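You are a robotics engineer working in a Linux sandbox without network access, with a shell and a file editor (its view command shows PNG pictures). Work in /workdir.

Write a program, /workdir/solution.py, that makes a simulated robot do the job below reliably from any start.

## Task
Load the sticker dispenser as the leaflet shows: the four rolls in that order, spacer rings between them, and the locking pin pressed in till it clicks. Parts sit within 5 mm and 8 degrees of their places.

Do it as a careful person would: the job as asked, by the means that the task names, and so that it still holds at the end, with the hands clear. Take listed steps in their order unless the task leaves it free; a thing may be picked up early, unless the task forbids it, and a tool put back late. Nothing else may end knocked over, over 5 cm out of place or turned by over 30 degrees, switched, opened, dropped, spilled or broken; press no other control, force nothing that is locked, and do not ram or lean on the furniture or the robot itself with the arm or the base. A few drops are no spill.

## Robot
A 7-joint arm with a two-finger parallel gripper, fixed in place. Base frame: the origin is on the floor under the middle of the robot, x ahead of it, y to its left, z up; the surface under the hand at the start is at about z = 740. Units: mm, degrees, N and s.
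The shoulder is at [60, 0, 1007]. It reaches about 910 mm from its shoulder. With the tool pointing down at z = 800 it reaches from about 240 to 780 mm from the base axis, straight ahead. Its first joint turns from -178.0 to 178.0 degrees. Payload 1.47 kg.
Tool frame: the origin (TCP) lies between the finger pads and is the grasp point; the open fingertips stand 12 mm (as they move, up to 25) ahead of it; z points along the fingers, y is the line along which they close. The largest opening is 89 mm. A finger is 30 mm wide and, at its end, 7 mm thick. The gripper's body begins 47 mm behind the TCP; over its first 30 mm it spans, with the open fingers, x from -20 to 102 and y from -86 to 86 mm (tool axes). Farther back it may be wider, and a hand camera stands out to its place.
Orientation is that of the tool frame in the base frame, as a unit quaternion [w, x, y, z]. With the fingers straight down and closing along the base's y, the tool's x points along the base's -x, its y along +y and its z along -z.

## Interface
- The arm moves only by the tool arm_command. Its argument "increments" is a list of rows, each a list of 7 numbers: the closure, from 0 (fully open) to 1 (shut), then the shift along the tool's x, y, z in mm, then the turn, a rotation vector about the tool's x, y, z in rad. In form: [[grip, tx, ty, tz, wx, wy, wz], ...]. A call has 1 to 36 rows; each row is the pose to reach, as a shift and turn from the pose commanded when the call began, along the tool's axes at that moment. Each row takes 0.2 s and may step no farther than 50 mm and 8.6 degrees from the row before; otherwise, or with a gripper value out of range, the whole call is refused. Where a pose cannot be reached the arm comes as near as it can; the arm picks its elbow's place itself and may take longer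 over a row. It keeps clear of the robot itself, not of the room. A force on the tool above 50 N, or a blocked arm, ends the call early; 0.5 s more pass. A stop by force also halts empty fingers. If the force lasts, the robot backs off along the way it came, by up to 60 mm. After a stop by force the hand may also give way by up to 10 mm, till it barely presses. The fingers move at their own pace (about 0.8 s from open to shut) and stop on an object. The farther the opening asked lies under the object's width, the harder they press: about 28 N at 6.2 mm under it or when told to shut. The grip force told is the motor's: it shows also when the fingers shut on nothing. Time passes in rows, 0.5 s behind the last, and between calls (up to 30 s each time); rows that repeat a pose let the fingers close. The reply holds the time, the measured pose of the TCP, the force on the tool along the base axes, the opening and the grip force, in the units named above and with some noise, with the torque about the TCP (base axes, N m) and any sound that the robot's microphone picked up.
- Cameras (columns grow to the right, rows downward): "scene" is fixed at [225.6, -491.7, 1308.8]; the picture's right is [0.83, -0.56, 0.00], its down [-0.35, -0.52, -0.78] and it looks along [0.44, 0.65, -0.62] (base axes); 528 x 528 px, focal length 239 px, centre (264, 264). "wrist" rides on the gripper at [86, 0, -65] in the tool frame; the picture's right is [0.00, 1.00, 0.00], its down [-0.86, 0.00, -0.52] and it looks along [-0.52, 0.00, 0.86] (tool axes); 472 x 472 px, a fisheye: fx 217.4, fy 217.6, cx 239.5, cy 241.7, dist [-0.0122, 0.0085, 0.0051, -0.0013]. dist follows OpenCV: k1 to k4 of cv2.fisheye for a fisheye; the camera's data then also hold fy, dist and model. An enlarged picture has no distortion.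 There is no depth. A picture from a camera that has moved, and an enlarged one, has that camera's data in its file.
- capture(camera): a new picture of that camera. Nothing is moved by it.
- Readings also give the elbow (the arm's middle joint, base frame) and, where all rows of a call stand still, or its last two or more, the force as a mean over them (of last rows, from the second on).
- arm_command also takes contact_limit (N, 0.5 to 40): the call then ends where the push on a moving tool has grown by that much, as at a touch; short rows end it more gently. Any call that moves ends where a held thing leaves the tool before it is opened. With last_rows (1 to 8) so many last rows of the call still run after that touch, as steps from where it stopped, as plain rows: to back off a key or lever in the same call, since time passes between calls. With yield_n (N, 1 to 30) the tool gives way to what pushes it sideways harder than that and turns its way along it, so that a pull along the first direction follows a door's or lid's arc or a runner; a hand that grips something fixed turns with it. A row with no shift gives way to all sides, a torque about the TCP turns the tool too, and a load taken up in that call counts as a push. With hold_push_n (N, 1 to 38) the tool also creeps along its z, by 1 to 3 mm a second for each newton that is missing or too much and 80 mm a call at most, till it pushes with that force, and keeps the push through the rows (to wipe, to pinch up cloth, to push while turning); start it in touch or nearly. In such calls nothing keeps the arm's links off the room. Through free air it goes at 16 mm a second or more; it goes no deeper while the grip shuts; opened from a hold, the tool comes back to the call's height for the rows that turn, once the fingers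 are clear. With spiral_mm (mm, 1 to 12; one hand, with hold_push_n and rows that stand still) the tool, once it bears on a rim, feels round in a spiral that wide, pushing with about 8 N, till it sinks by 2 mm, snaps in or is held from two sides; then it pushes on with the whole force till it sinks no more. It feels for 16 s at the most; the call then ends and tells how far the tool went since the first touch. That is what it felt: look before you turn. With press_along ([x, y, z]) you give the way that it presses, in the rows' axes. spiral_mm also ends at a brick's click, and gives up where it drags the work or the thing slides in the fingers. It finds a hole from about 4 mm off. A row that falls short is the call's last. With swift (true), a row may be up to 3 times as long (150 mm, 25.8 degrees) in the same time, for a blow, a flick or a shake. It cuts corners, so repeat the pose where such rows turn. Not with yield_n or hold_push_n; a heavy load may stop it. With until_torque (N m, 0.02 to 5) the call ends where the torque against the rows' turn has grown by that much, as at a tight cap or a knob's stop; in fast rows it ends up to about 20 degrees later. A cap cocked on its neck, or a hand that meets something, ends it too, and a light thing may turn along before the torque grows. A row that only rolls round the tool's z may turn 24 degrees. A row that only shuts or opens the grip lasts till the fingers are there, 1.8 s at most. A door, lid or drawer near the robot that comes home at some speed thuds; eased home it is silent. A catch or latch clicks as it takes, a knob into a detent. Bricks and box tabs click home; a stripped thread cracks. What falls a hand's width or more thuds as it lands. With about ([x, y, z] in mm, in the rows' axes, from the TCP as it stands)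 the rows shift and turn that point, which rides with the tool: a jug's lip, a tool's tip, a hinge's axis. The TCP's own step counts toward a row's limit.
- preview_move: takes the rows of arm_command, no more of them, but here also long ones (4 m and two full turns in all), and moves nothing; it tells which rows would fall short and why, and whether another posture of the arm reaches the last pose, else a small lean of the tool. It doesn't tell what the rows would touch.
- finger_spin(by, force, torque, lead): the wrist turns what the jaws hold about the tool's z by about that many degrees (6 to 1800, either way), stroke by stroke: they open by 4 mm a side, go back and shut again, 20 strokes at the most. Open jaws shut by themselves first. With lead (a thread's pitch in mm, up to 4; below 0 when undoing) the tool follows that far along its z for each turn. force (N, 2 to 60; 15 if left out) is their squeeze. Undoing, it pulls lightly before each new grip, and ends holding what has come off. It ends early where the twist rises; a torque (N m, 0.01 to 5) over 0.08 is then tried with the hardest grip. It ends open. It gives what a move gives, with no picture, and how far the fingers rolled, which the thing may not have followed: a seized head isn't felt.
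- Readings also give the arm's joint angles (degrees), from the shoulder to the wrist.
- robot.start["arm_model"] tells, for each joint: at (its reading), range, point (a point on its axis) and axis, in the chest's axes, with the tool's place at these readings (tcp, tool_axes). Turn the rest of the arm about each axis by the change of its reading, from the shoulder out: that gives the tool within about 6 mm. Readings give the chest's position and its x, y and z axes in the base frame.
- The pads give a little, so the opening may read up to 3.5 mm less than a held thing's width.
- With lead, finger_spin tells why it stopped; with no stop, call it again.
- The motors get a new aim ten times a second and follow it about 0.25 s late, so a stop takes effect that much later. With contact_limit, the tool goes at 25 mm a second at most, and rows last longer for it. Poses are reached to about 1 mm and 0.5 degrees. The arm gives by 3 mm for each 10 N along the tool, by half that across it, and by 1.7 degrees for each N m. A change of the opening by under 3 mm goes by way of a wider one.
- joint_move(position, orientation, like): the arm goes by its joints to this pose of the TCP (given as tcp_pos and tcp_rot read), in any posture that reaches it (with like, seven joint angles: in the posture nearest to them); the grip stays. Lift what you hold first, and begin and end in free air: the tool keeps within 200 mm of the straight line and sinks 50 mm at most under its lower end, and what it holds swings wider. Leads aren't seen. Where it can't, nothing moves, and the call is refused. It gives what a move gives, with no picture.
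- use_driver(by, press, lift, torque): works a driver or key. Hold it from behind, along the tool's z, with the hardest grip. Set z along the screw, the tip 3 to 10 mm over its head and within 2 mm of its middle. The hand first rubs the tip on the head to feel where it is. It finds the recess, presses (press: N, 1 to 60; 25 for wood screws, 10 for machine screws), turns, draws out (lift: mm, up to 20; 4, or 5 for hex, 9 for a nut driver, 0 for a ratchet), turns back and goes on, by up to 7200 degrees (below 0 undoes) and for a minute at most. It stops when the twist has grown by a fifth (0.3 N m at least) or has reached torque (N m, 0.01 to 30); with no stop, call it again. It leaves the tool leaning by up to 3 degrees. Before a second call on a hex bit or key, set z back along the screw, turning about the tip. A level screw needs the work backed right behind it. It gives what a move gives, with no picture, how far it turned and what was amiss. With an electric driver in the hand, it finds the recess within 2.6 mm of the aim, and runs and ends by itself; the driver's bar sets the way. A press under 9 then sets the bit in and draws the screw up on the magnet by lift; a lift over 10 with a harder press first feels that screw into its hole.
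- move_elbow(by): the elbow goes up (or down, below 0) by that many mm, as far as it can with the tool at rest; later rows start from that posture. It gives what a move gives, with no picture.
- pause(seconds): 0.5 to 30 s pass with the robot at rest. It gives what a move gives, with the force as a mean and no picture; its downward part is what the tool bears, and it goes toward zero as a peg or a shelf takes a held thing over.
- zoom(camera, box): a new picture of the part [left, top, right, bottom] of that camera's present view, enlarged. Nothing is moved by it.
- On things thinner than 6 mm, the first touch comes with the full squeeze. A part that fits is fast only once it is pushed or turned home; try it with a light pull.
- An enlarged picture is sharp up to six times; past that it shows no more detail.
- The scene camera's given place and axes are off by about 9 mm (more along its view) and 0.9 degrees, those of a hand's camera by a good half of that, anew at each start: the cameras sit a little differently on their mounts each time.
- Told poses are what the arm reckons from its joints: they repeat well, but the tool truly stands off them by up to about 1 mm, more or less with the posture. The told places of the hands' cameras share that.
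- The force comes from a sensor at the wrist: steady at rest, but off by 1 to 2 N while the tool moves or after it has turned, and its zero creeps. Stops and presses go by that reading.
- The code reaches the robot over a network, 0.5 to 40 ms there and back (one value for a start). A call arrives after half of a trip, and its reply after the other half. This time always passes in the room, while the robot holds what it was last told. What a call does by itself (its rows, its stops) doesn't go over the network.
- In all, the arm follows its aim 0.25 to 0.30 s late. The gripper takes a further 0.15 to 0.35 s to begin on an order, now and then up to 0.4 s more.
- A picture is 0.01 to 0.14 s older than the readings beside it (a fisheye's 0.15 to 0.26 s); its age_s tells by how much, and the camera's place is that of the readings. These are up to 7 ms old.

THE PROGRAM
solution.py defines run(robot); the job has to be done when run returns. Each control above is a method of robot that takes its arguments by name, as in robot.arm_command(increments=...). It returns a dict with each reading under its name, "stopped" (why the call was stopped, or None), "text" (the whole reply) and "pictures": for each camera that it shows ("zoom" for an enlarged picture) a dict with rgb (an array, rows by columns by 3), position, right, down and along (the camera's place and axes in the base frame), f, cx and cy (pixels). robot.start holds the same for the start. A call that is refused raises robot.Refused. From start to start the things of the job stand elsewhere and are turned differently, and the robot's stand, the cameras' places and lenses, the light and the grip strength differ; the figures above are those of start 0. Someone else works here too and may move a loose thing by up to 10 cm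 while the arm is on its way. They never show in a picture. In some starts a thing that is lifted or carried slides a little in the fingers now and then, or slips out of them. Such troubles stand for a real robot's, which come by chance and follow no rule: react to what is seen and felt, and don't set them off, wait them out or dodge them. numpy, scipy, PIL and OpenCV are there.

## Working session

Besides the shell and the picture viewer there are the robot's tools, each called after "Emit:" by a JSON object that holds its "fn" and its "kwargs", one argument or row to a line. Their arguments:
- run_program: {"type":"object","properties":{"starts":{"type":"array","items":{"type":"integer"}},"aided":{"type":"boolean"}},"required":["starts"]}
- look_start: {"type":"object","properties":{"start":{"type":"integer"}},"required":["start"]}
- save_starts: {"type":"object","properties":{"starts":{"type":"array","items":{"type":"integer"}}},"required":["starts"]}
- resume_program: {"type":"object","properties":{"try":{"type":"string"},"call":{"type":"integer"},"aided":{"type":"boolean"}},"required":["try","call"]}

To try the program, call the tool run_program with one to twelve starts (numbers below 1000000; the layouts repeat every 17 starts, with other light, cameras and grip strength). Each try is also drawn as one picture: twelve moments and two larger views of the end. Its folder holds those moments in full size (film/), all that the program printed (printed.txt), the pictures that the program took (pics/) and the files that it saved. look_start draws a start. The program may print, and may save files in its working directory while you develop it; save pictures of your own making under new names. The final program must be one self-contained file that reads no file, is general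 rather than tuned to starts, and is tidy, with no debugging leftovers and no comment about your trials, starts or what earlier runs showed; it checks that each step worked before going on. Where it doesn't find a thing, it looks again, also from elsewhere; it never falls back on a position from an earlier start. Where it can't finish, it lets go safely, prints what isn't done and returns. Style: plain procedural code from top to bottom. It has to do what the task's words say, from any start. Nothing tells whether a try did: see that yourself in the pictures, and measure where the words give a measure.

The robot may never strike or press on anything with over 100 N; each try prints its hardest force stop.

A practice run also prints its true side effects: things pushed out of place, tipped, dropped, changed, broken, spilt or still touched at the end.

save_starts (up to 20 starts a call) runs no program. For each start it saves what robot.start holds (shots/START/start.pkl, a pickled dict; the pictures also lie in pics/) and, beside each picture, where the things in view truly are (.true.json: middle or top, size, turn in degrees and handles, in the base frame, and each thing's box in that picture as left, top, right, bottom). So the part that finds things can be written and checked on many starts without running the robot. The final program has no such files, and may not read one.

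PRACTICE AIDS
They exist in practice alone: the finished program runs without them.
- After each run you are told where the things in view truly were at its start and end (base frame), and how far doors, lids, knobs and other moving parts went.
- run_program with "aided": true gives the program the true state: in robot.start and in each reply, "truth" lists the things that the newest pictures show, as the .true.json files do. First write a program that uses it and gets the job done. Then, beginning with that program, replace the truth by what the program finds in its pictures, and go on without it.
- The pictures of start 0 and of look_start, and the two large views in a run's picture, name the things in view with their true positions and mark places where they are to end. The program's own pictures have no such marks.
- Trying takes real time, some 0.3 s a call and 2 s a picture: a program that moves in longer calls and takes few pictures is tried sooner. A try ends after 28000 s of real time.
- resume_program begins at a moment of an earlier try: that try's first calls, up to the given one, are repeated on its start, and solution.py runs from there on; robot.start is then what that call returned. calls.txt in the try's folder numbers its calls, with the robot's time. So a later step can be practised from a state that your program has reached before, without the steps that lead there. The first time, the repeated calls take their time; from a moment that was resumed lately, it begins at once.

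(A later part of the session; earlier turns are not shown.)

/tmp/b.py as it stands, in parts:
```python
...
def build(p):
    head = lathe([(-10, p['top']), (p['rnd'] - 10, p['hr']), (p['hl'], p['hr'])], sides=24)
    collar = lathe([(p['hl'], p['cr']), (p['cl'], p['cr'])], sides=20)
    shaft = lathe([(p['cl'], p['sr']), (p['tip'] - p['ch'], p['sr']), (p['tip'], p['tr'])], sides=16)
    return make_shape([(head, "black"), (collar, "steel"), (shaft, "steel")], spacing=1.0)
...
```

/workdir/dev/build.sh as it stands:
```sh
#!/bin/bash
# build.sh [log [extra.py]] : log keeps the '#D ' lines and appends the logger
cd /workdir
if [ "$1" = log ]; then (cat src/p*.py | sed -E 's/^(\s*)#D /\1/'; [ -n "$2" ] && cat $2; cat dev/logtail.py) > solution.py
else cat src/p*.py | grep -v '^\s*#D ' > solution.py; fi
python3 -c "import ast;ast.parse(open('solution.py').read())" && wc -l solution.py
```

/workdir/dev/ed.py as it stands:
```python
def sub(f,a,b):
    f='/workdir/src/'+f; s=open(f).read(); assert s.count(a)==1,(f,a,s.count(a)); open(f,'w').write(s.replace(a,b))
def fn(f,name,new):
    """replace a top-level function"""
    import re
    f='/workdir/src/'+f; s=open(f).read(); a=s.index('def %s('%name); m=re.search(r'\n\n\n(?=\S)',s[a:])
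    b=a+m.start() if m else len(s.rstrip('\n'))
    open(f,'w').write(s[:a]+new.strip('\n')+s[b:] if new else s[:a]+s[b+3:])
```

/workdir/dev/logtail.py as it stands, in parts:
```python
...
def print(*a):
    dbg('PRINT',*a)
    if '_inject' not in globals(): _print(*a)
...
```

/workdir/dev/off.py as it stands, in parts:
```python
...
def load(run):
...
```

Emit:
{"fn": "run_program", "kwargs": {
  "starts": [57,58,59,61],
  "aided": true
}}

```text
start 57: the program ran to its end; ended at 1123 s after 554 calls; force stops 0; side effects: none; picture: runs/018_start57/film.png
truly, at the start (base frame, mm): sticker dispenser middle [629.0, -216.0, 794.0], turned -151.0 degrees; blue sticker roll middle [391.0, -490.0, 775.0], turned 156.0 degrees; spacer ring middle [784.0, 68.0, 777.0], turned -40.0 degrees; red sticker roll middle [440.0, -380.0, 775.0], turned 156.0 degrees; spacer ring middle [748.0, 25.0, 777.0], turned -40.0 degrees; yellow sticker roll middle [367.0, -545.0, 775.0], turned 156.0 degrees; spacer ring middle [713.0, -17.0, 777.0], turned -40.0 degrees; green sticker roll middle [416.0, -435.0, 775.0], turned 156.0 degrees; locking pin middle [344.0, -597.0, 782.0], turned -114.0 degrees; spacer cradle middle [748.0, 25.0, 747.0], turned -130.0 degrees
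truly, at the end (base frame, mm): sticker dispenser middle [629.0, -216.0, 794.0], turned -151.0 degrees; blue sticker roll middle [708.0, -173.0, 814.0], turned -61.0 degrees; spacer ring middle [626.0, -218.0, 814.0], turned -61.0 degrees; red sticker roll middle [675.0, -191.0, 814.0], turned -61.0 degrees; spacer ring middle [659.0, -200.0, 814.0], turned -61.0 degrees; yellow sticker roll middle [643.0, -208.0, 814.0], turned -61.0 degrees; spacer ring middle [692.0, -182.0, 814.0], turned 119.0 degrees; green sticker roll middle [610.0, -226.0, 814.0], turned -61.0 degrees; locking pin middle [435.0, -305.0, 747.0], turned 113.0 degrees; leaflet middle [826.0, -445.0, 873.0], turned -145.0 degrees; roll cradle middle [395.0, -480.0, 759.0], turned -114.0 degrees; spacer cradle middle [746.0, 27.0, 747.0], turned -130.0 degrees
blue 61, ring 1 74, red 73, ring 2 69, yellow 67, ring 3 64, green 65, pin 53

start 58: the program ran to its end; ended at 1369 s after 612 calls; force stops 0; side effects: none; picture: runs/018_start58/film.png
truly, at the start (base frame, mm): sticker dispenser middle [647.0, 129.0, 794.0], turned -111.0 degrees; blue sticker roll middle [538.0, -185.0, 775.0], turned -162.0 degrees; spacer ring middle [631.0, 455.0, 777.0], turned -28.0 degrees; red sticker roll middle [500.0, -71.0, 775.0], turned -162.0 degrees; spacer ring middle [605.0, 407.0, 777.0], turned -28.0 degrees; yellow sticker roll middle [557.0, -242.0, 775.0], turned -162.0 degrees; spacer ring middle [579.0, 358.0, 777.0], turned -28.0 degrees; green sticker roll middle [519.0, -128.0, 775.0], turned -162.0 degrees; locking pin middle [599.0, -282.0, 760.0], turned -133.0 degrees; spacer cradle middle [605.0, 407.0, 747.0], turned -118.0 degrees
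truly, at the end (base frame, mm): sticker dispenser middle [647.0, 130.0, 794.0], turned -111.0 degrees; blue sticker roll middle [679.0, 213.0, 814.0], turned 159.0 degrees; spacer ring middle [646.0, 127.0, 814.0], turned 159.0 degrees; red sticker roll middle [666.0, 179.0, 814.0], turned -21.0 degrees; spacer ring middle [659.0, 161.0, 814.0], turned -21.0 degrees; yellow sticker roll middle [653.0, 144.0, 814.0], turned 159.0 degrees; spacer ring middle [672.0, 196.0, 814.0], turned -21.0 degrees; green sticker roll middle [640.0, 109.0, 814.0], turned -21.0 degrees; locking pin middle [633.0, 91.0, 831.0], turned -79.0 degrees; roll cradle middle [535.0, -177.0, 759.0], turned -72.0 degrees; leaflet middle [921.0, 208.0, 873.0], turned -97.0 degrees; spacer cradle middle [606.0, 406.0, 747.0], turned -118.0 degrees
blue 79, ring 1 72, red 67, ring 2 101, yellow 52, ring 3 54, green 70, pin 89

start 59: the program ran to its end; ended at 677 s after 355 calls; force stops 0; side effects: none; picture: runs/018_start59/film.png
truly, at the start (base frame, mm): sticker dispenser middle [678.0, 203.0, 794.0], turned 27.0 degrees; blue sticker roll middle [747.0, -103.0, 775.0], turned 169.0 degrees; spacer ring middle [624.0, 480.0, 777.0], turned -26.0 degrees; red sticker roll middle [770.0, 14.0, 775.0], turned 169.0 degrees; spacer ring middle [600.0, 430.0, 777.0], turned -26.0 degrees; yellow sticker roll middle [736.0, -162.0, 775.0], turned 169.0 degrees; spacer ring middle [576.0, 381.0, 777.0], turned -26.0 degrees; green sticker roll middle [759.0, -44.0, 775.0], turned 169.0 degrees; locking pin middle [724.0, -218.0, 782.0], turned -101.0 degrees; spacer cradle middle [600.0, 430.0, 747.0], turned -116.0 degrees
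truly, at the end (base frame, mm): sticker dispenser middle [678.0, 203.0, 794.0], turned 27.0 degrees; blue sticker roll middle [598.0, 163.0, 814.0], turned 117.0 degrees; spacer ring middle [748.0, 235.0, 759.0], turned -95.0 degrees; red sticker roll middle [632.0, 180.0, 814.0], turned 117.0 degrees; spacer ring middle [840.0, 4.0, 768.0], turned 87.0 degrees; spacer ring middle [615.0, 172.0, 814.0], turned 117.0 degrees; leaflet middle [970.0, 125.0, 873.0], turned -101.0 degrees; spacer cradle middle [599.0, 431.0, 747.0], turned -115.0 degrees; roll cradle middle [749.0, -93.0, 759.0], turned -101.0 degrees
ot))
         ~~~~^^^^^^^^^^^^^^^
  File "solution.py", line 1666, in run
    load_pin() if name=='pin' else load_disc(name,x+w/2,order)
                                   ~~~~~~~~~^^^^^^^^^^^^^^^^^^
  File "solution.py", line 1486, in load_disc
    recover()
    ~~~~~~~^^
  File "solution.py", line 1364, in recover
    send(line(arm["aim"], lifted(arm["aim"]), 15))
    ~~~~^^^^^^^^^^^^^^^^^^^^^^^^^^^^^^^^^^^^^^^^^^
  File "solution.py", line 723, in send
    raise Trouble(f"the part '{name}' has slipped out of the fingers")
<run_path>.Trouble: the part 'ring 2' has slipped out of the fingers

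start 61: the program ran to its end; ended at 2310 s after 945 calls; force stops 0; side effects: sd spacer0 on the floor; picture: runs/018_start61/film.png
truly, at the start (base frame, mm): sticker dispenser middle [407.0, -355.0, 794.0], turned -108.0 degrees; blue sticker roll middle [219.0, -606.0, 775.0], turned 123.0 degrees; spacer ring middle [682.0, -218.0, 777.0], turned -13.0 degrees; red sticker roll middle [319.0, -541.0, 775.0], turned 123.0 degrees; spacer ring middle [670.0, -271.0, 777.0], turned -13.0 degrees; yellow sticker roll middle [168.0, -639.0, 775.0], turned 123.0 degrees; spacer ring middle [657.0, -325.0, 777.0], turned -13.0 degrees; green sticker roll middle [269.0, -573.0, 775.0], turned 123.0 degrees; locking pin middle [149.0, -672.0, 758.0], turned -167.0 degrees; spacer cradle middle [670.0, -271.0, 747.0], turned -103.0 degrees
truly, at the end (base frame, mm): sticker dispenser middle [407.0, -355.0, 794.0], turned -108.0 degrees; red sticker roll middle [434.0, -270.0, 814.0], turned 162.0 degrees; spacer ring middle [566.0, -386.0, 746.0], turned -171.0 degrees; yellow sticker roll middle [427.0, -294.0, 814.0], turned 162.0 degrees; spacer ring middle [497.0, -409.0, 746.0], turned -148.0 degrees; green sticker roll middle [419.0, -317.0, 814.0], turned -18.0 degrees; locking pin middle [394.0, -395.0, 831.0], turned -32.0 degrees; leaflet middle [529.0, -666.0, 873.0], turned -142.0 degrees; roll cradle middle [227.0, -604.0, 759.0], turned -148.0 degrees; spacer cradle middle [671.0, -272.0, 747.0], turned -102.0 degrees
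blue LOST, ring 1 LOST, red 85, ring 2 LOST, yellow 85, ring 3 LOST, green 121, pin 162
```

```bash
cd /workdir
cat > dev/rep.py <<'E'
import sys,re,pickle,numpy as np
run=sys.argv[1]; want=sys.argv[2:] 
D=pickle.load(open(f'/workdir/runs/{run}/log2.pkl','rb')); L={e['n']:e for e in D['log']}
def truth(n,key):
    for k in range(n,n+14):
        e=L.get(k)
        y=[(*[int(c) for c in t['centre']],int(t['yaw']),t.get('tilt')) for t in (e and e.get('truth') or []) if key in t['name'] and 'cradle' not in t['name']]
        if y and (key!='ring' or len(y)==3): return y
    return y
last=None
for l in open(f'/workdir/runs/{run}/mylog.txt'):
    m=re.match(r'\[(\d+)\] (.*)',l.rstrip())
    if not m: continue
    n,t=int(m[1]),m[2]; tag=L.get(n+1,L.get(n,{})).get('tag','') if not t.startswith(('END','LOST')) else L[n]['tag']
    if want and tag not in want: continue
    t=re.sub(r'(\d\.\d\d)\d+',r'\1',re.sub(r'\s+',' ',t))
    if t.startswith('DROP'): print(n,t,L[n+1]['stack'][1:4],L[n+1]['tcp_pos'],'->',truth(n+2,tag.split()[0]))
    elif t.startswith(('PRINT','LOST','grip')) or want and t.startswith(('look','on rod','in hole','press','held','refit')):
        t=t.replace('PRINT Trying again: ','! ')
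        if t!=last: print('  ',n,t[:130])
        last=t
E
python3 dev/rep.py 018_start57 pin; python3 dev/rep.py 018_start59 'ring 2'; python3 dev/rep.py 018_start61 | cut -c1-210 | head -120
```

```text
   499 on rod green 0.80 0.85 [22.2 0.36 -1.27] 21.50
   517 look pin 0.66 [ 342.89 -595.86 804.1 ] [-0. 0. -1.]
   517 grip pin 0 [0. 0. 1.] [0. 0. 8.] 17.50 17 True 14 0.24 [ 0. 0. 55.]
   521 refit pin 0.71 [-0.26 0.5 0.15] 0.20
   524 refit pin 0.61 [-1.3 2.17 0.23] 0.25
   531 held pin 0.62 [0.19 0.11 2.24] [-0.02 0.14 -0. ]
   531 held pin 0.70 [-6.03 -0.15 6.51] [-0.52 13.03 -0. ]
   534 held pin 0.62 [ 0.12 0.04 -0.1 ] [-0.3 -0.06 0.07]
   534 held pin 0.67 [ 0.47 0.01 -0.3 ] [ 0.11 -7.16 0.04]
536 DROP pin 54 ['ease_in', 'start_pin', 'load_pin'] [585.5, -238.5, 880.4] -> [(435, -305, 747, 113, 82)]
   537 ! the part 'pin' has slipped out of the fingers
   542 in hole 0.49 [-0.18 0.41 7.35] [-0. 0. -1.]
   546 press -9.10 [ 0. -0.4 -0.1] False
   548 press -14.90 [-0.2 -0.1 -0.1] False
   552 in hole 0.51 [ 3.18 -3.34 25.93] [ 0.07 -0.08 -0.99]
   210 on rod red 0.91 0.84 [-50.7 0.12 -1.3 ] -52.50
   214 look ring 2 0.90 0.77 [600.29 431.06 777.51] [0.44 0.9 0. ]
   214 grip ring 2 9 [0.98 0. 0.21] [-10.32 0. -0.19] 57.70 17 True 14 12.04 [ 0. 0. 55.]
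   219 refit ring 2 0.92 [ 0.01 -0.23 0.24] 0.31
   222 refit ring 2 0.91 [-0.54 -0.09 -0.32] 0.60
225 DROP ring 2 24 ['rest', 'travel', 'thread_disc'] [755.2, 242.3, 920.3] -> [(624, 480, 777, -27, 90), (840, 4, 768, 87, 90), (615, 172, 814, 118, 90)]
   226 ! the part 'ring 2' has slipped out of the fingers
   245 look ring 2 0.90 0.79 [623.45 481.1 777.09] [ 0.43 0.9 -0. ]
   245 grip ring 2 12 [0.95 0. 0.31] [-10.03 0. -1.26] 57.70 17 True 14 17.94 [ 0. 0. 55.]
   249 refit ring 2 0.93 [ 0.7 -0.4 0.21] 0.41
   252 refit ring 2 0.91 [-0.97 0.61 -0.84] 0.53
   256 ! the part 'ring 2' has slipped out of the fingers
   274 look ring 2 0.84 0.88 [713.78 322.05 746.98] [-0.01 -0. 1. ]
   274 grip ring 2 5 [-0.82 0. 0.57] [-11. 0. 15.] 57.70 17 True 2 55.49 [ 0. 0. 55.]
   279 refit ring 2 0.87 [-0.32 0.27 -0.15] 0.65
   282 refit ring 2 0.87 [-0.36 -1.02 -1.22] 0.15
   288 held ring 2 0.80 [0.36 0.83 1.01] [0.02 0.1 0. ]
   288 held ring 2 0.80 [0.42 0.83 1.18] [0.01 1.13 0. ]
   291 ! the way to the rod's tip is blocked
   295 held ring 2 0.78 [-0.02 -0.36 -0.83] [0.05 0.16 0. ]
   295 held ring 2 0.83 [-0. -0.37 -0.72] [0.04 2.3 0. ]
   298 ! the way to the rod's tip is blocked
   302 held ring 2 0.76 [ 0.02 0.1 -0.1 ] [0.06 0.16 0. ]
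   302 held ring 2 0.79 [0.06 0.07 0.13] [-0.01 1.21 0. ]
   305 ! the way to the rod's tip is blocked
   309 held ring 2 0.72 [ 0.33 -0.09 -0.03] [-0.01 0.08 0. ]
   309 held ring 2 0.78 [ 0.35 -0.07 -0. ] [0. 1.45 0. ]
   312 ! the way to the rod's tip is blocked
   316 held ring 2 0.82 [-0.27 0.05 -0.43] [ 0.02 0.1 -0. ]
   316 held ring 2 0.84 [-0.25 0.03 -0.34] [0.01 1.07 0. ]
   319 ! the way to the rod's tip is blocked
   323 held ring 2 0.81 [-0.14 0.09 0.29] [0.01 0.13 0. ]
   323 held ring 2 0.80 [-0.12 0.09 0.36] [0.01 1.29 0. ]
   326 ! the way to the rod's tip is blocked
   330 held ring 2 0.85 [ 0.16 -0.24 0.07] [-0.01 0.07 0. ]
   330 held ring 2 0.84 [ 0.19 -0.25 0.15] [-0.01 0.76 0. ]
   333 ! the way to the rod's tip is blocked
   337 held ring 2 0.82 [-0.05 0.04 -0.34] [0. 0.08 0. ]
   337 held ring 2 0.83 [-0.03 0.03 -0.28] [0. 0.78 0. ]
   340 ! the way to the rod's tip is blocked
   344 held ring 2 0.82 [-0.08 -0.02 0.19] [-0. 0.08 0. ]
   344 held ring 2 0.81 [-0.06 -0.03 0.26] [-0.01 0.62 0. ]
   347 ! the way to the rod's tip is blocked
   351 held ring 2 0.83 [ 0.15 0.15 -0. ] [ 0.02 0.09 -0. ]
   351 held ring 2 0.81 [0.19 0.14 0.11] [0.01 0.91 0. ]
   354 ! the way to the rod's tip is blocked
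   32 grip blue 21 [-1. 0. 0.] [4.6 0. 2. ] 54.00 17 True 14 1.00 [ 0. 0. 55.]
42 DROP blue 22 ['rest', 'travel', 'thread_disc'] [274.7, -563.2, 905.4] -> [(2, -178, 58, 161, 0)]
   43 ! the part 'blue' has slipped out of the fingers
   108 LOST the part 'blue' is not to be found
   113 grip ring 1 21 [-1. 0. 0.] [10.55 0. 2. ] 57.70 17 True 14 0.03 [ 0. 0. 55.]
123 DROP ring 1 30 ['rest', 'travel', 'thread_disc'] [473.8, -405.3, 914.6] -> [(682, -218, 777, -13, 90), (561, -388, 746, -173, 180), (658, -325, 777, -13, 90)]
   124 ! the part 'ring 1' has slipped out of the fingers
   140 grip ring 1 21 [-1. 0. 0.] [10.55 0. 2. ] 57.70 17 True 14 0.05 [ 0. 0. 55.]
   150 ! the part 'ring 1' has slipped out of the fingers
   167 ! there is no way to grip the part 'ring 1'
   249 LOST the part 'ring 1' is not on the rod
   255 grip red 22 [-1. 0. 0.] [4.6 0. 6. ] 54.00 17 True 14 1.15 [ 0. 0. 55.]
   264 ! the part 'red' has slipped out of the fingers
   283 grip red 21 [-1. 0. 0.] [4.6 0. 2. ] 54.00 17 True 14 0.14 [ 0. 0. 55.]
292 DROP red 18 ['<genexpr>', 'feel', '<genexpr>'] [324.1, -538.9, 826.3] -> [(321, -546, 778, -57, 90)]
   293 ! the part 'red' has slipped out of the fingers
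   311 grip red 22 [-1. 0. 0.] [4.6 0. 6. ] 54.00 17 True 14 1.24 [ 0. 0. 55.]
   340 grip ring 2 21 [-1. 0. 0.] [10.55 0. 2. ] 57.70 17 True 14 0.05 [ 0. 0. 55.]
   349 ! the part 'ring 2' has slipped out of the fingers
   367 grip ring 2 21 [-1. 0. 0.] [10.55 0. 2. ] 57.70 17 True 14 0.05 [ 0. 0. 55.]
377 DROP ring 2 43 ['rest', 'travel', 'thread_disc'] [442.0, -425.1, 915.2] -> [(1100, 153, 6, -65, 180), (566, -386, 746, -171, 180), (497, -409, 746, -148, 180)]
   378 ! the part 'ring 2' has slipped out of the fingers
   394 ! there is no way to grip the part 'ring 2'
   476 LOST the part 'ring 2' is not on the rod
   482 grip yellow 21 [-1. 0. 0.] [4.6 0. 2. ] 54.00 17 True 14 0.32 [ 0. 0. 55.]
492 DROP yellow 31 ['rest', 'travel', 'thread_disc'] [307.5, -532.2, 911.8] -> [(354, -602, 767, 33, 90)]
   493 ! the part 'yellow' has slipped out of the fingers
   509 grip yellow 4 [0.99 0. 0.1 ] [-4.57 0. 5.52] 54.00 17 True 14 6.56 [ 0. 0. 55.]
   520 ! the part 'yellow' has slipped out of the fingers
   538 grip yellow 21 [-1. 0. 0.] [4.6 0. 2. ] 54.00 17 True 14 0.76 [ 0. 0. 55.]
   659 LOST the part 'ring 3' is not to be found
   664 grip green 22 [-1. 0. 0.] [4.6 0. 6. ] 54.00 17 True 14 1.85 [ 0. 0. 55.]
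672 DROP green 5 ['<genexpr>', 'feel', '<genexpr>'] [274.8, -573.7, 825.9] -> [(270, -577, 775, 123, 90)]
   673 ! the part 'green' has slipped out of the fingers
   694 grip green 21 [-1. 0. 0.] [4.6 0. 2. ] 54.00 17 True 14 0.02 [ 0. 0. 55.]
   705 ! the part 'green' has slipped out of the fingers
   721 grip green 22 [-1. 0. 0.] [4.6 0. 6. ] 54.00 17 True 14 1.75 [ 0. 0. 55.]
   728 ! the part 'green' is not where it was
   734 grip green 22 [-1. 0. 0.] [4.6 0. 6. ] 54.00 17 True 14 1.77 [ 0. 0. 55.]
   741 ! the part 'green' is not where it was
   757 grip green 22 [-1. 0. 0.] [4.6 0. 6. ] 54.00 17 True 14 1.51 [ 0. 0. 55.]
   802 grip pin 123 [1. 0. 0.] [-42. 0. 20.] 5.94 17 False 2 6.49 [ 0. 0. 55.]
814 DROP pin 27 ['rest', 'travel', 'lay_down'] [81.6, -512.2, 900.5] -> [(176, -525, 747, -7, 82)]
   815 ! the part 'pin' has slipped out of the fingers
   838 grip pin 12 [0.74 0. 0.67] [-7. 0. 20.] 17.50 17 True 14 34.33 [ 0. 0. 55.]
   849 ! the part 'pin' has slipped out of the fingers
   875 grip pin 408 [ 0.4 0.91 -0.14] [ 0. 0. 15.] 86.16 17 True 2 25.74 [20. 0. 55.]
   884 ! the fingers did not close well on the part 'pin'
   908 grip pin 46 [1. 0. 0.] [ 6. 0. 20.] 17.50 17 False 14 10.72 [ 0. 0. 55.]
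```

```bash
cd /workdir && wc -l src/*.py && cat dev/build.sh && cat src/p1_shapes.py src/p2_vision.py
```

```text
  238 src/p1_shapes.py
  239 src/p2_vision.py
  202 src/p3_search.py
  206 src/p4_motion.py
  233 src/p5_job.py
  248 src/p6_handle.py
  277 src/p7_load.py
 1643 total
#!/bin/bash
# build.sh [log [extra.py]] : log keeps the '#D ' lines and appends the logger
cd /workdir
if [ "$1" = log ]; then (cat src/p*.py | sed -E 's/^(\s*)#D /\1/'; [ -n "$2" ] && cat $2; cat dev/logtail.py) > solution.py
else cat src/p*.py | grep -v '^\s*#D ' > solution.py; fi
python3 -c "import ast;ast.parse(open('solution.py').read())" && wc -l solution.py
"""Load the sticker dispenser: rolls and spacer rings in the leaflet's order, then the locking pin.

Everything is found with the wrist camera, by fitting the known shapes to its pictures.
Lengths are in mm, angles in degrees, poses are 4 x 4 matrices in the base frame.
"""
from functools import cache
from itertools import permutations, product

import cv2
import numpy as np
from scipy.spatial import ConvexHull
from scipy.spatial.transform import Rotation

X, Y, Z = np.eye(3)
ROLLS = ("red", "green", "blue", "yellow")

# The arm.
SHOULDER = np.array([60.0, 0.0, 1007.0])
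UPPER_ARM, FOREARM, FOREARM_BEND, WRIST_OFFSET, WRIST_LENGTH = 297.7, 351.2, 12.75, 76.0, 247.0
FULL_OPENING = 88.8
CARRY_HEIGHT = 160.0
# The dispenser: origin under the middle of its plate, x along the rod to its tip.
PLATE = np.array([119.6, 54.6, 12.6])  # half its length, half its width, its height
ROD_HEIGHT, ROD_RADIUS = 75.0, 12.0
ROD_ROOT, ROD_HOLE, ROD_TIP = -102.0, 42.1, 58.1
# The pin: origin in the middle of its head, x along it to its tip.
HEAD_HALF, HEAD_RADIUS, PIN_COLLAR, PIN_TIP = 9.8, 8.75, 25.9, 52.9
PIN_START, PIN_HOME = 14.0, PIN_TIP - PIN_COLLAR  # how deep it goes in freely, and when it is home
# The leaflet: origin in the middle of its lower edge, x to the reader's right, y away from the reader.
SHEET_UP = np.array([0.0, np.sin(np.radians(25)), np.cos(np.radians(25))])
# The places on which the table is mapped.
GRID_STEP = 5.0
GRID = np.stack(np.meshgrid(np.arange(-300, 1100, GRID_STEP), np.arange(-1000, 1000, GRID_STEP), [0.0]), -1)[:, :, 0]

arm = {}    # the robot, its last readings and the pose last commanded
world = {}  # what has been found out so far


class Trouble(Exception):
    """A step went wrong and may be tried again."""


class Lost(Exception):
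    """The job cannot be finished."""


# ---------------------------------------------------------------- poses

def unit(v):
    return v / np.linalg.norm(v, axis=-1, keepdims=True)


def heading(angle):
    return np.array([np.cos(np.radians(angle)), np.sin(np.radians(angle)), 0.0])


def bearing(v):
    return np.degrees(np.arctan2(v[1], v[0]))


def wrap(angle):
    return (angle + 180) % 360 - 180


def turn(degrees):
    """The rotation for a rotation vector given in degrees."""
    return Rotation.from_rotvec(degrees, degrees=True).as_matrix()


def turn_of(rotation):
    return Rotation.from_matrix(rotation).as_rotvec(degrees=True)


def angle_between(a, b):
    return np.degrees(np.arccos(np.clip(unit(a) @ unit(b), -1, 1)))


def turn_onto(a, b):
    """The shortest rotation that takes direction a to direction b."""
    axis = np.cross(a, b)
    return turn(axis / (np.linalg.norm(axis) + 1e-12) * angle_between(a, b))


def frame(rotation=np.eye(3), place=(0, 0, 0)):
    pose = np.eye(4)
    pose[:3, :3], pose[:3, 3] = rotation, place
    return pose


def along(axis, place):
    """A pose whose x runs along the axis and whose y is level."""
    return frame(turn(Z * bearing(axis)) @ turn(Y * (angle_between(axis, Z) - 90)), place)


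def shifted(pose, by):
    return frame(pose[:3, :3], pose[:3, 3] + by)


def apply(pose, points):
    return np.asarray(points, float) @ pose[:3, :3].T + pose[:3, 3]


def inverse(pose):
    return frame(pose[:3, :3].T, -pose[:3, 3] @ pose[:3, :3])


def distance(a, b):
    return np.linalg.norm(a[:3, 3] - b[:3, 3])


# ---------------------------------------------------------------- shapes, made of convex solids

def box(xs, ys, zs):
    return np.array(list(product(xs, ys, zs)), float)


def lathe(profile, height=0.0, sides=40):
    """The corners of a body turned about x, from pairs of x and radius."""
    angles = np.arange(sides) * 2 * np.pi / sides
    return np.array([[x, r * np.cos(a), height + r * np.sin(a)] for x, r in profile for a in angles])


def curve(points, normals):
    """A closed line on a surface, as edge samples: point, direction and the normals on its two sides."""
    directions = unit(np.roll(points, -1, 0) - np.roll(points, 1, 0))
    normals = np.broadcast_to(normals, points.shape)
    return np.stack([points, directions, normals, normals], 1)


def make_shape(solids, curves=(), spacing=4.0):
    """Faces and edge samples of a thing, from pairs of corner points and colour."""
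    faces, edges, colours = [], [], []
    for corners, colour in solids:
        hull = ConvexHull(corners)
        faces.append(np.unique(hull.equations.round(5), axis=0))
        for i, k in product(range(len(hull.simplices)), range(3)):
            j = hull.neighbors[i, k]
            first, second = hull.equations[i, :3], hull.equations[j, :3]
            if j > i and first @ second < 0.99999:
                a, b = corners[np.delete(hull.simplices[i], k)]
                count = max(1, round(np.linalg.norm(b - a) / spacing))
                edges += [[a + (b - a) * (s + 0.5) / count, unit(b - a), first, second] for s in range(count)]
                colours += [colour] * count
    for samples in curves:
        edges += list(samples)
        colours += [""] * len(samples)
    points = np.vstack([np.array(edges)[:, 0]] + [corners for corners, _ in solids])
    return {"faces": faces, "edges": np.array(edges), "colours": np.array(colours), "points": points}


def disc_shape(radius, half, bore, colour):
    bores = [curve(lathe([(side * half, bore)], sides=28), side * X) for side in (-1, 1)]
    shape = make_shape([(lathe([(-half, radius), (half, radius)], sides=48), colour)], bores, 3.0)
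    return shape | {"radius": radius, "half": half}


def dispenser_shape(*load):
    corner = [(12.7 + 20 * np.cos(a), 88.5 + 20 * np.sin(a)) for a in np.radians(np.arange(10, 91, 20))]
    upright = np.array([[x, side * y, z] for x in (ROD_ROOT - 9.5, ROD_ROOT) for side in (-1, 1)
                        for y, z in corner + [(44.6, 12)]])
    rod = lathe([(ROD_ROOT, ROD_RADIUS), (ROD_TIP - 5, ROD_RADIUS), (ROD_TIP, 7.8)], ROD_HEIGHT, 32)
    rim = np.array([3.05 * heading(a) for a in range(0, 360, 15)])
    rim[:, 2] = np.sqrt(ROD_RADIUS ** 2 - rim[:, 1] ** 2)
    hole = curve(rim + [ROD_HOLE, 0, ROD_HEIGHT], unit(rim * [0, 1, 1]))
    plate = box((-1, 1), (-1, 1), (0.12, 1)) * PLATE
    return make_shape([(plate, "grey"), (upright, "grey"), (rod, ""), *load], [hole])


def leaflet_shape():
    def patch(left, right, low, high, front):
        return np.array([x * X + v * SHEET_UP + y * Y for x, v, y in box((left, right), (low, high), (front, 0.5))])
    return make_shape([(patch(-210, 210, 0, 292, 0), "white"), (patch(56, 196, 14.5, 80, -0.1), "dark")], spacing=10)


def cradle_shape(half, rails_end, *extras):
    rails = [box((5 - half, rails_end), (13 * side, 26 * side), (8, 13)) for side in (-1, 1)]
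    return make_shape([(part, "wood") for part in (box((-half, half), (-40, 40), (1, 8)), *rails, *extras)])


def pin_shape():
    head = lathe([(-HEAD_HALF, 7.8), (1.2 - HEAD_HALF, HEAD_RADIUS), (HEAD_HALF, HEAD_RADIUS)], sides=24)
    collar = lathe([(HEAD_HALF, 4.86), (PIN_COLLAR, 4.86)], sides=20)
    shaft = lathe([(PIN_COLLAR, 2.97), (PIN_TIP - 1.5, 2.97), (PIN_TIP, 1.8)], sides=16)
    shape = make_shape([(head, "black"), (collar, "steel"), (shaft, "steel")], spacing=1.5)
    return shape | {"radius": HEAD_RADIUS, "half": HEAD_HALF}


def tip_reach(opening):
    """How far the fingertips stand ahead of the TCP: they swing on links."""
    return np.sqrt(55 ** 2 - (opening / 2 - 8.9) ** 2) - 30


def hand_corners(opening):
    """The hand's solids in the tool frame: the fingers first, the camera last."""
    tip, inner = tip_reach(opening), opening / 2
    knuckle = min(inner + 52, 86)
    finger = [np.vstack([box((-15, 15), (inner, inner + 7), (tip - 41, tip - 3)),
                         box((-12, 12), (inner, inner + 7), (tip,))]),
              box((-11, 11), (inner + 7, inner + 14), (tip - 45, tip - 10)),
              np.array([[x, y, z] for x in (-13, 13) for y, z in [(inner + 3, tip - 41), (inner + 19, tip - 40),
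                        (knuckle, tip - 66), (knuckle, tip - 80), (12, -50)]])]
    body = np.vstack([box((-25, 25), (-53, 53), (-47,)), box((-40, 40), (-57, 57), (-150, -290))])
    return (finger + [part * [1, -1, 1] for part in finger]
            + [body, box((-55, -28), (-16, 16), (-120, -76)), box((62, 104), (-22, 22), (-95, -47))])


@cache
def hand_shape(opening):
    return make_shape([(corners, "") for corners in hand_corners(opening)], spacing=5)


def kind_of(name):
    return name.split()[0]


def shape_of(name):
    return SHAPES[kind_of(name)]


def gap(shape, pose, other, other_pose):
    """About how far two things are apart; below 0 they overlap."""
    relative = inverse(other_pose) @ pose
    pairs = (apply(relative, shape["points"]), other), (apply(inverse(relative), other["points"]), shape)
    return min((points @ planes[:, :3].T + planes[:, 3]).max(1).min()
               for points, thing in pairs for planes in thing["faces"])


def placed(faces, pose):
    """The solids' faces, moved to a pose."""
    return [planes @ inverse(pose) for planes in faces]


SHAPES = {colour: disc_shape(27.0, 11.9, 13.3, colour) for colour in ROLLS} | {
    "ring": disc_shape(28.85, 5.95, 14.0, "white"), "dispenser": dispenser_shape(), "leaflet": leaflet_shape(),
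    "cradle": cradle_shape(145, 104, box((112, 142), (-15, 15), (8, 38))), "tray": cradle_shape(80, 75),
    "pin": pin_shape()}


# ---------------------------------------------------------------- pictures

def camera_pose(picture):
    axes = np.column_stack([picture["right"], picture["down"], picture["along"]])
    return frame(Rotation.from_matrix(axes).as_matrix(), picture["position"])


def make_view(picture, opening):
    """A wrist picture with its lens, the tool's pose, and the hand as something that hides things."""
    tool = camera_pose(picture) @ inverse(world["told mount"])
    hand = [ConvexHull(corners).equations for corners in hand_corners(opening)[:-2]]
    lens = {key: picture[key] for key in ("f", "fy", "cx", "cy", "dist") if key in picture}
    image = cv2.GaussianBlur(picture["rgb"].astype(np.float32), (0, 0), 0.9)
    return lens | {"tool": tool, "hand": placed(hand, tool), "image": image, "layers": {}}


def camera_of(view):
    return view["tool"] @ world["mount"]


def project(view, points, camera=None):
    local = apply(inverse(camera_of(view) if camera is None else camera), points)
    if view.get("dist") is None:
        flat = local[..., :2] / np.maximum(local[..., 2:], 1e-3)
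    else:
        off_axis = np.linalg.norm(local[..., :2], axis=-1, keepdims=True) + 1e-9
        angle = np.arctan2(off_axis, local[..., 2:])
        bent = angle * (1 + sum(k * angle ** (2 * i + 2) for i, k in enumerate(view["dist"])))
        flat = local[..., :2] / off_axis * np.where(angle < 1.5, bent, 9)
    return flat * [view["f"], view.get("fy", view["f"])] + [view["cx"] - 0.5, view["cy"] - 0.5]


def in_picture(view, pixels):
    inside = ((pixels > 2) & (pixels < np.array(view["image"].shape[1::-1]) - 3)).all(-1)
    if view.get("dist") is not None:
        inside &= np.linalg.norm(pixels - [view["cx"], view["cy"]], axis=-1) < 1.06 * view["f"]
    return inside


def pixels_per_mm(view, point):
    return view["f"] / np.linalg.norm(point - camera_of(view)[:3, 3])


def sample(image, pixels):
    grid = np.clip(pixels, -5, 5000).astype(np.float32).reshape(-1, pixels.shape[-2], 2)
    values = cv2.remap(image, grid, None, cv2.INTER_LINEAR, borderMode=cv2.BORDER_REPLICATE)
    return values.reshape(pixels.shape[:-1] + image.shape[2:])


def tints(colours):
    """Redness, blueness and brightness as logarithms, measured from the table's colour."""
    red, green, blue = np.moveaxis(np.log((colours + 8) / (world["table colour"] + 8)), -1, 0)
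    return red - green, blue - green, (red + green + blue) / 3


def learn_table_colour(image):
    """The table's colour stands for the light and the camera's colour cast."""
    colours = image.reshape(-1, 3) + 1
    redness, yellowness = np.log(colours[:, 0] / colours[:, 1]), np.log(colours[:, 1] / colours[:, 2])
    tan = (yellowness > 0.2) & (yellowness < 0.85) & (redness > -0.12) & (redness < 0.3) & (colours[:, 1] > 60)
    world["table colour"] = np.median(colours[tan], 0)


def colour_mask(image, colour):
    """How surely each pixel has the colour, from 0 to 1."""
    red, blue, light = tints(image)
    margins = {
        "red": [red - 0.26],
        "green": [-0.27 - red, 0.25 - blue],
        "blue": [blue - 0.45, -0.15 - red],
        "yellow": [-0.16 - blue, 0.2 - red],
        "wood": [red - 0.06, 0.24 - red, blue + 0.12, 0.2 - blue],
        "table": [0.06 - abs(red), 0.1 - abs(blue), light + 0.7],
        "white": [blue - 0.12, 0.35 - blue, red + 0.17, 0.04 - red, (light + 0.3) / 3],
        "grey": [blue - 0.2, 0.52 - blue, red + 0.27, -0.02 - red],
        "dark": [blue - 0.1, red + 0.3, 0.05 - red, (-0.35 - light) / 3],
        "steel": [blue - 0.1, 0.5 - blue, red + 0.25, 0.04 - red],
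        "black": [blue - 0.08, 0.48 - blue, red + 0.25, 0.04 - red, (-0.3 - light) / 3],
    }[colour]
    return np.clip(np.minimum.reduce(margins) / 0.06 + 0.5, 0, 1).astype(np.float32)


def layer(view, colour, blur=0.0):
    """A colour's mask, or without a colour the picture itself, blurred by about that many pixels."""
    key = colour, round(2 * np.log2(blur + 0.5))
    if key not in view["layers"]:
        plain = colour_mask(view["image"], colour) if colour else view["image"]
        view["layers"][key] = cv2.GaussianBlur(plain, (0, 0), 2 ** (key[1] / 2))
    return view["layers"][key]


def hidden(points, eye, solids, skin=0.4):
    """Which points lie behind one of the solids, seen from the eye."""
    behind = np.zeros(len(points), bool)
    for planes in solids:
        height = points @ planes[:, :3].T + planes[:, 3] + skin
        rise = (eye - points) @ planes[:, :3].T + 1e-9
        crossing = -height / rise
        behind |= np.where(rise < 0, crossing, 0).max(1, initial=0) < np.where(rise > 0, crossing, 1).min(1, initial=1)
    return behind


def outline(shape, pose, view, others, most=500):
    """The shape's edges that the view should show.

    Gives their points, the directions across them (outward at a silhouette), the colours inside the
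    silhouettes, and the share of the edges that is in plain view.
    """
    eye = camera_of(view)[:3, 3]
    own_eye = apply(inverse(pose), eye)
    points, directions, first, second = np.moveaxis(shape["edges"], 1, 0)
    sight = unit(own_eye - points)
    a, b, bend = (first * sight).sum(1), (second * sight).sum(1), (first * second).sum(1)
    silhouette = a * b < 0
    chosen = np.flatnonzero(silhouette | ((np.minimum(a, b) > 0.25) & ((bend < 0.85) | (bend > 0.99999))))
    chosen = chosen[np.unique(np.linspace(0, len(chosen) - 1, most).astype(int))]
    chosen = chosen[~hidden(points[chosen], own_eye, shape["faces"])]
    across = unit(np.cross(directions[chosen], sight[chosen]) + 1e-9)
    across *= np.where((across * (first + second)[chosen]).sum(1) < 0, -1, 1)[:, None]
    points = apply(pose, points[chosen])
    seen = in_picture(view, project(view, points)) & ~hidden(points, eye, view["hand"] + list(others), -0.7)
    colours = np.where(silhouette[chosen], shape["colours"][chosen], "")
    return points[seen], across[seen] @ pose[:3, :3].T, colours[seen], seen.sum() / max(len(seen), 1)


def rate(shape, pose, shifts, views, blur, others):
    """For each shift of the pose: how well do colour borders and edges follow the shape's outline?"""
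    scores = np.zeros(len(shifts))
    for view in views:
        points, across, colours, share = outline(shape, pose, view, others, 120)
        if len(points) < 8:
            continue
        pixels = 0.6 * blur * pixels_per_mm(view, pose[:3, 3])
        inner, outer = (project(view, points + side * blur * across + shifts[:, None]) for side in (-1, 1))
        image = layer(view, "", pixels)
        fits = 0.4 * np.minimum(np.linalg.norm(sample(image, inner) - sample(image, outer), axis=-1) / 40, 1)
        for colour in set(colours) - {""}:
            mask, these = layer(view, colour, pixels), colours == colour
            fits[:, these] += sample(mask, inner[:, these]) - sample(mask, outer[:, these])
        scores += (fits * in_picture(view, outer)).mean(1) * min(1, share / 0.6)
    return scores / len(views)


def sweep(shape, poses, spans, step, views, others=(), keep=3):
    """Try each pose on a grid of shifts along the span vectors; give the best few."""
    ticks = [np.linspace(-1, 1, 2 * int(np.ceil(np.linalg.norm(span) / step)) + 1) for span in spans]
    shifts = np.array(list(product(*ticks))) @ np.array(spans, float)
    rated = []
    for pose in poses:
        scores = rate(shape, pose, shifts, views, step, others)
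        rated.append((scores.max(), shifted(pose, shifts[scores.argmax()])))
    return sorted(rated, key=lambda entry: -entry[0])[:keep]


def find_edges(view, points, across, colours, reach):
    """The picture's edge next to each point, within a reach in mm: pixel, normal, strength, offset."""
    pixels = project(view, points)
    normals = unit(project(view, points + 0.1 * across) - pixels)
    width = max(2.0, reach * pixels_per_mm(view, points.mean(0)))
    steps = np.arange(-np.ceil(width) - 1.5, np.ceil(width) + 2, 0.5)
    lines = pixels[:, None] + steps[:, None] * normals[:, None]
    profile = sum(sample(view["image"], lines + k * normals[:, None, ::-1] * [1, -1]) for k in (-2, 0, 2)) / 3
    slope = np.linalg.norm(profile[:, 4:] - profile[:, :-4], axis=2) / 2
    before, middle, after, steps = slope[:, :-2], slope[:, 1:-1], slope[:, 2:], steps[3:-3]
    merit = np.where((middle >= before) & (middle > after), middle ** 0.7 * np.exp(-(steps / width) ** 2), 0)
    for colour in set(colours) - {""}:
        these = colours == colour
        inner, outer = (sample(layer(view, colour), lines[these, 3:-3] + k * normals[these, None]) for k in (-3, 3))
        merit[these] *= 0.25 + np.clip(inner - outer, -0.2, 1)
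    best = np.arange(len(points)), merit.argmax(1)
    vertex = (before[best] - after[best]) / (2 * (before[best] - 2 * middle[best] + after[best]) - 1e-6)
    offsets = steps[best[1]] + 0.5 * np.clip(vertex, -0.5, 0.5)
    strength = np.clip((middle[best] - 1) / 4, 0, 1) * (merit[best] > 0)
    return pixels + offsets[:, None] * normals, normals, strength, offsets


def support(shape, pose, views, others=(), enough=0.6):
    """The share of the shape's expected edges that the pictures do show, from 0 to 1.

    A view counts for less where not enough of the shape is in plain view.
    """
    shares = []
    for view in views:
        points, across, colours, share = outline(shape, pose, view, others)
        if len(points) >= 8:
            _, _, strength, offsets = find_edges(view, points, across, colours, 1.0)
            tolerance = max(1.0, 0.6 * pixels_per_mm(view, points.mean(0)))
            shares.append(np.mean(strength * (abs(offsets) < tolerance)) * min(1, share / enough))
    return sum(shares) / len(views)


def refine(shape, pose, views, reaches, leeway, others=(), axes=np.eye(3), calibrate=False):
    """Pull the shape onto the pictures' edges, looking for them ever nearer.

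    leeway is how unsure the pose is: shifts along the axes and turns about them.
    With calibrate, the camera's place on the hand is fitted along with it.
    """
    leeway = np.array(list(leeway) + ([6, 6, 6, 0.8, 0.8, 0.8] if calibrate else [0] * 6), float)
    free, change, mount = np.flatnonzero(leeway), np.zeros(12), world["mount"]

    def poses(values):
        return (frame(turn(axes @ values[3:6]) @ pose[:3, :3], pose[:3, 3] + axes @ values[:3]),
                mount @ frame(turn(values[9:]), values[6:9]))

    def errors(values, matches):
        thing, camera = poses(values)
        return np.concatenate([((project(view, apply(thing, own), view["tool"] @ camera) - goal) * normals).sum(1)
                               for view, own, goal, normals in matches])

    for reach in reaches:
        thing, matches, weights, widths = poses(change)[0], [], [], []
        for view in views:
            points, across, colours, _ = outline(shape, thing, view, others)
            if len(points) >= 8:
                goal, normals, strength, _ = find_edges(view, points, across, colours, reach)
                scale = pixels_per_mm(view, points.mean(0))
                matches.append((view, apply(inverse(thing), points), goal, normals))
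                weights += list(strength / max(1.5, 0.5 * scale) ** 2)
                widths += [0.4 * max(2.0, reach * scale)] * len(points)
        if not matches:
            break
        now = errors(change, matches)
        slopes = np.column_stack([(errors(change + 0.01 * np.eye(12)[k], matches) - now) / 0.01 for k in free])
        step = np.zeros(len(free))
        for _ in range(5):
            trust = np.array(weights) / (1 + ((now + slopes @ step) / widths) ** 2) ** 2
            step = -np.linalg.solve(slopes.T @ (slopes * trust[:, None]) + np.diag(leeway[free] ** -2),
                                    slopes.T @ (trust * now) + change[free] / leeway[free] ** 2)
        change[free] += step
        world["mount"] = poses(change)[1]
    return poses(change)[0]


def best_fit(shape, guesses, views, reaches, leeway, others=(), axes=np.eye(3), enough=0.6):
    """Refine each guess; give the best support and its pose."""
    fits = [refine(shape, guess, views, reaches, leeway, others, axes) for guess in guesses]
    return max(((support(shape, fit, views, others, enough), fit) for fit in fits), key=lambda entry: entry[0])
```

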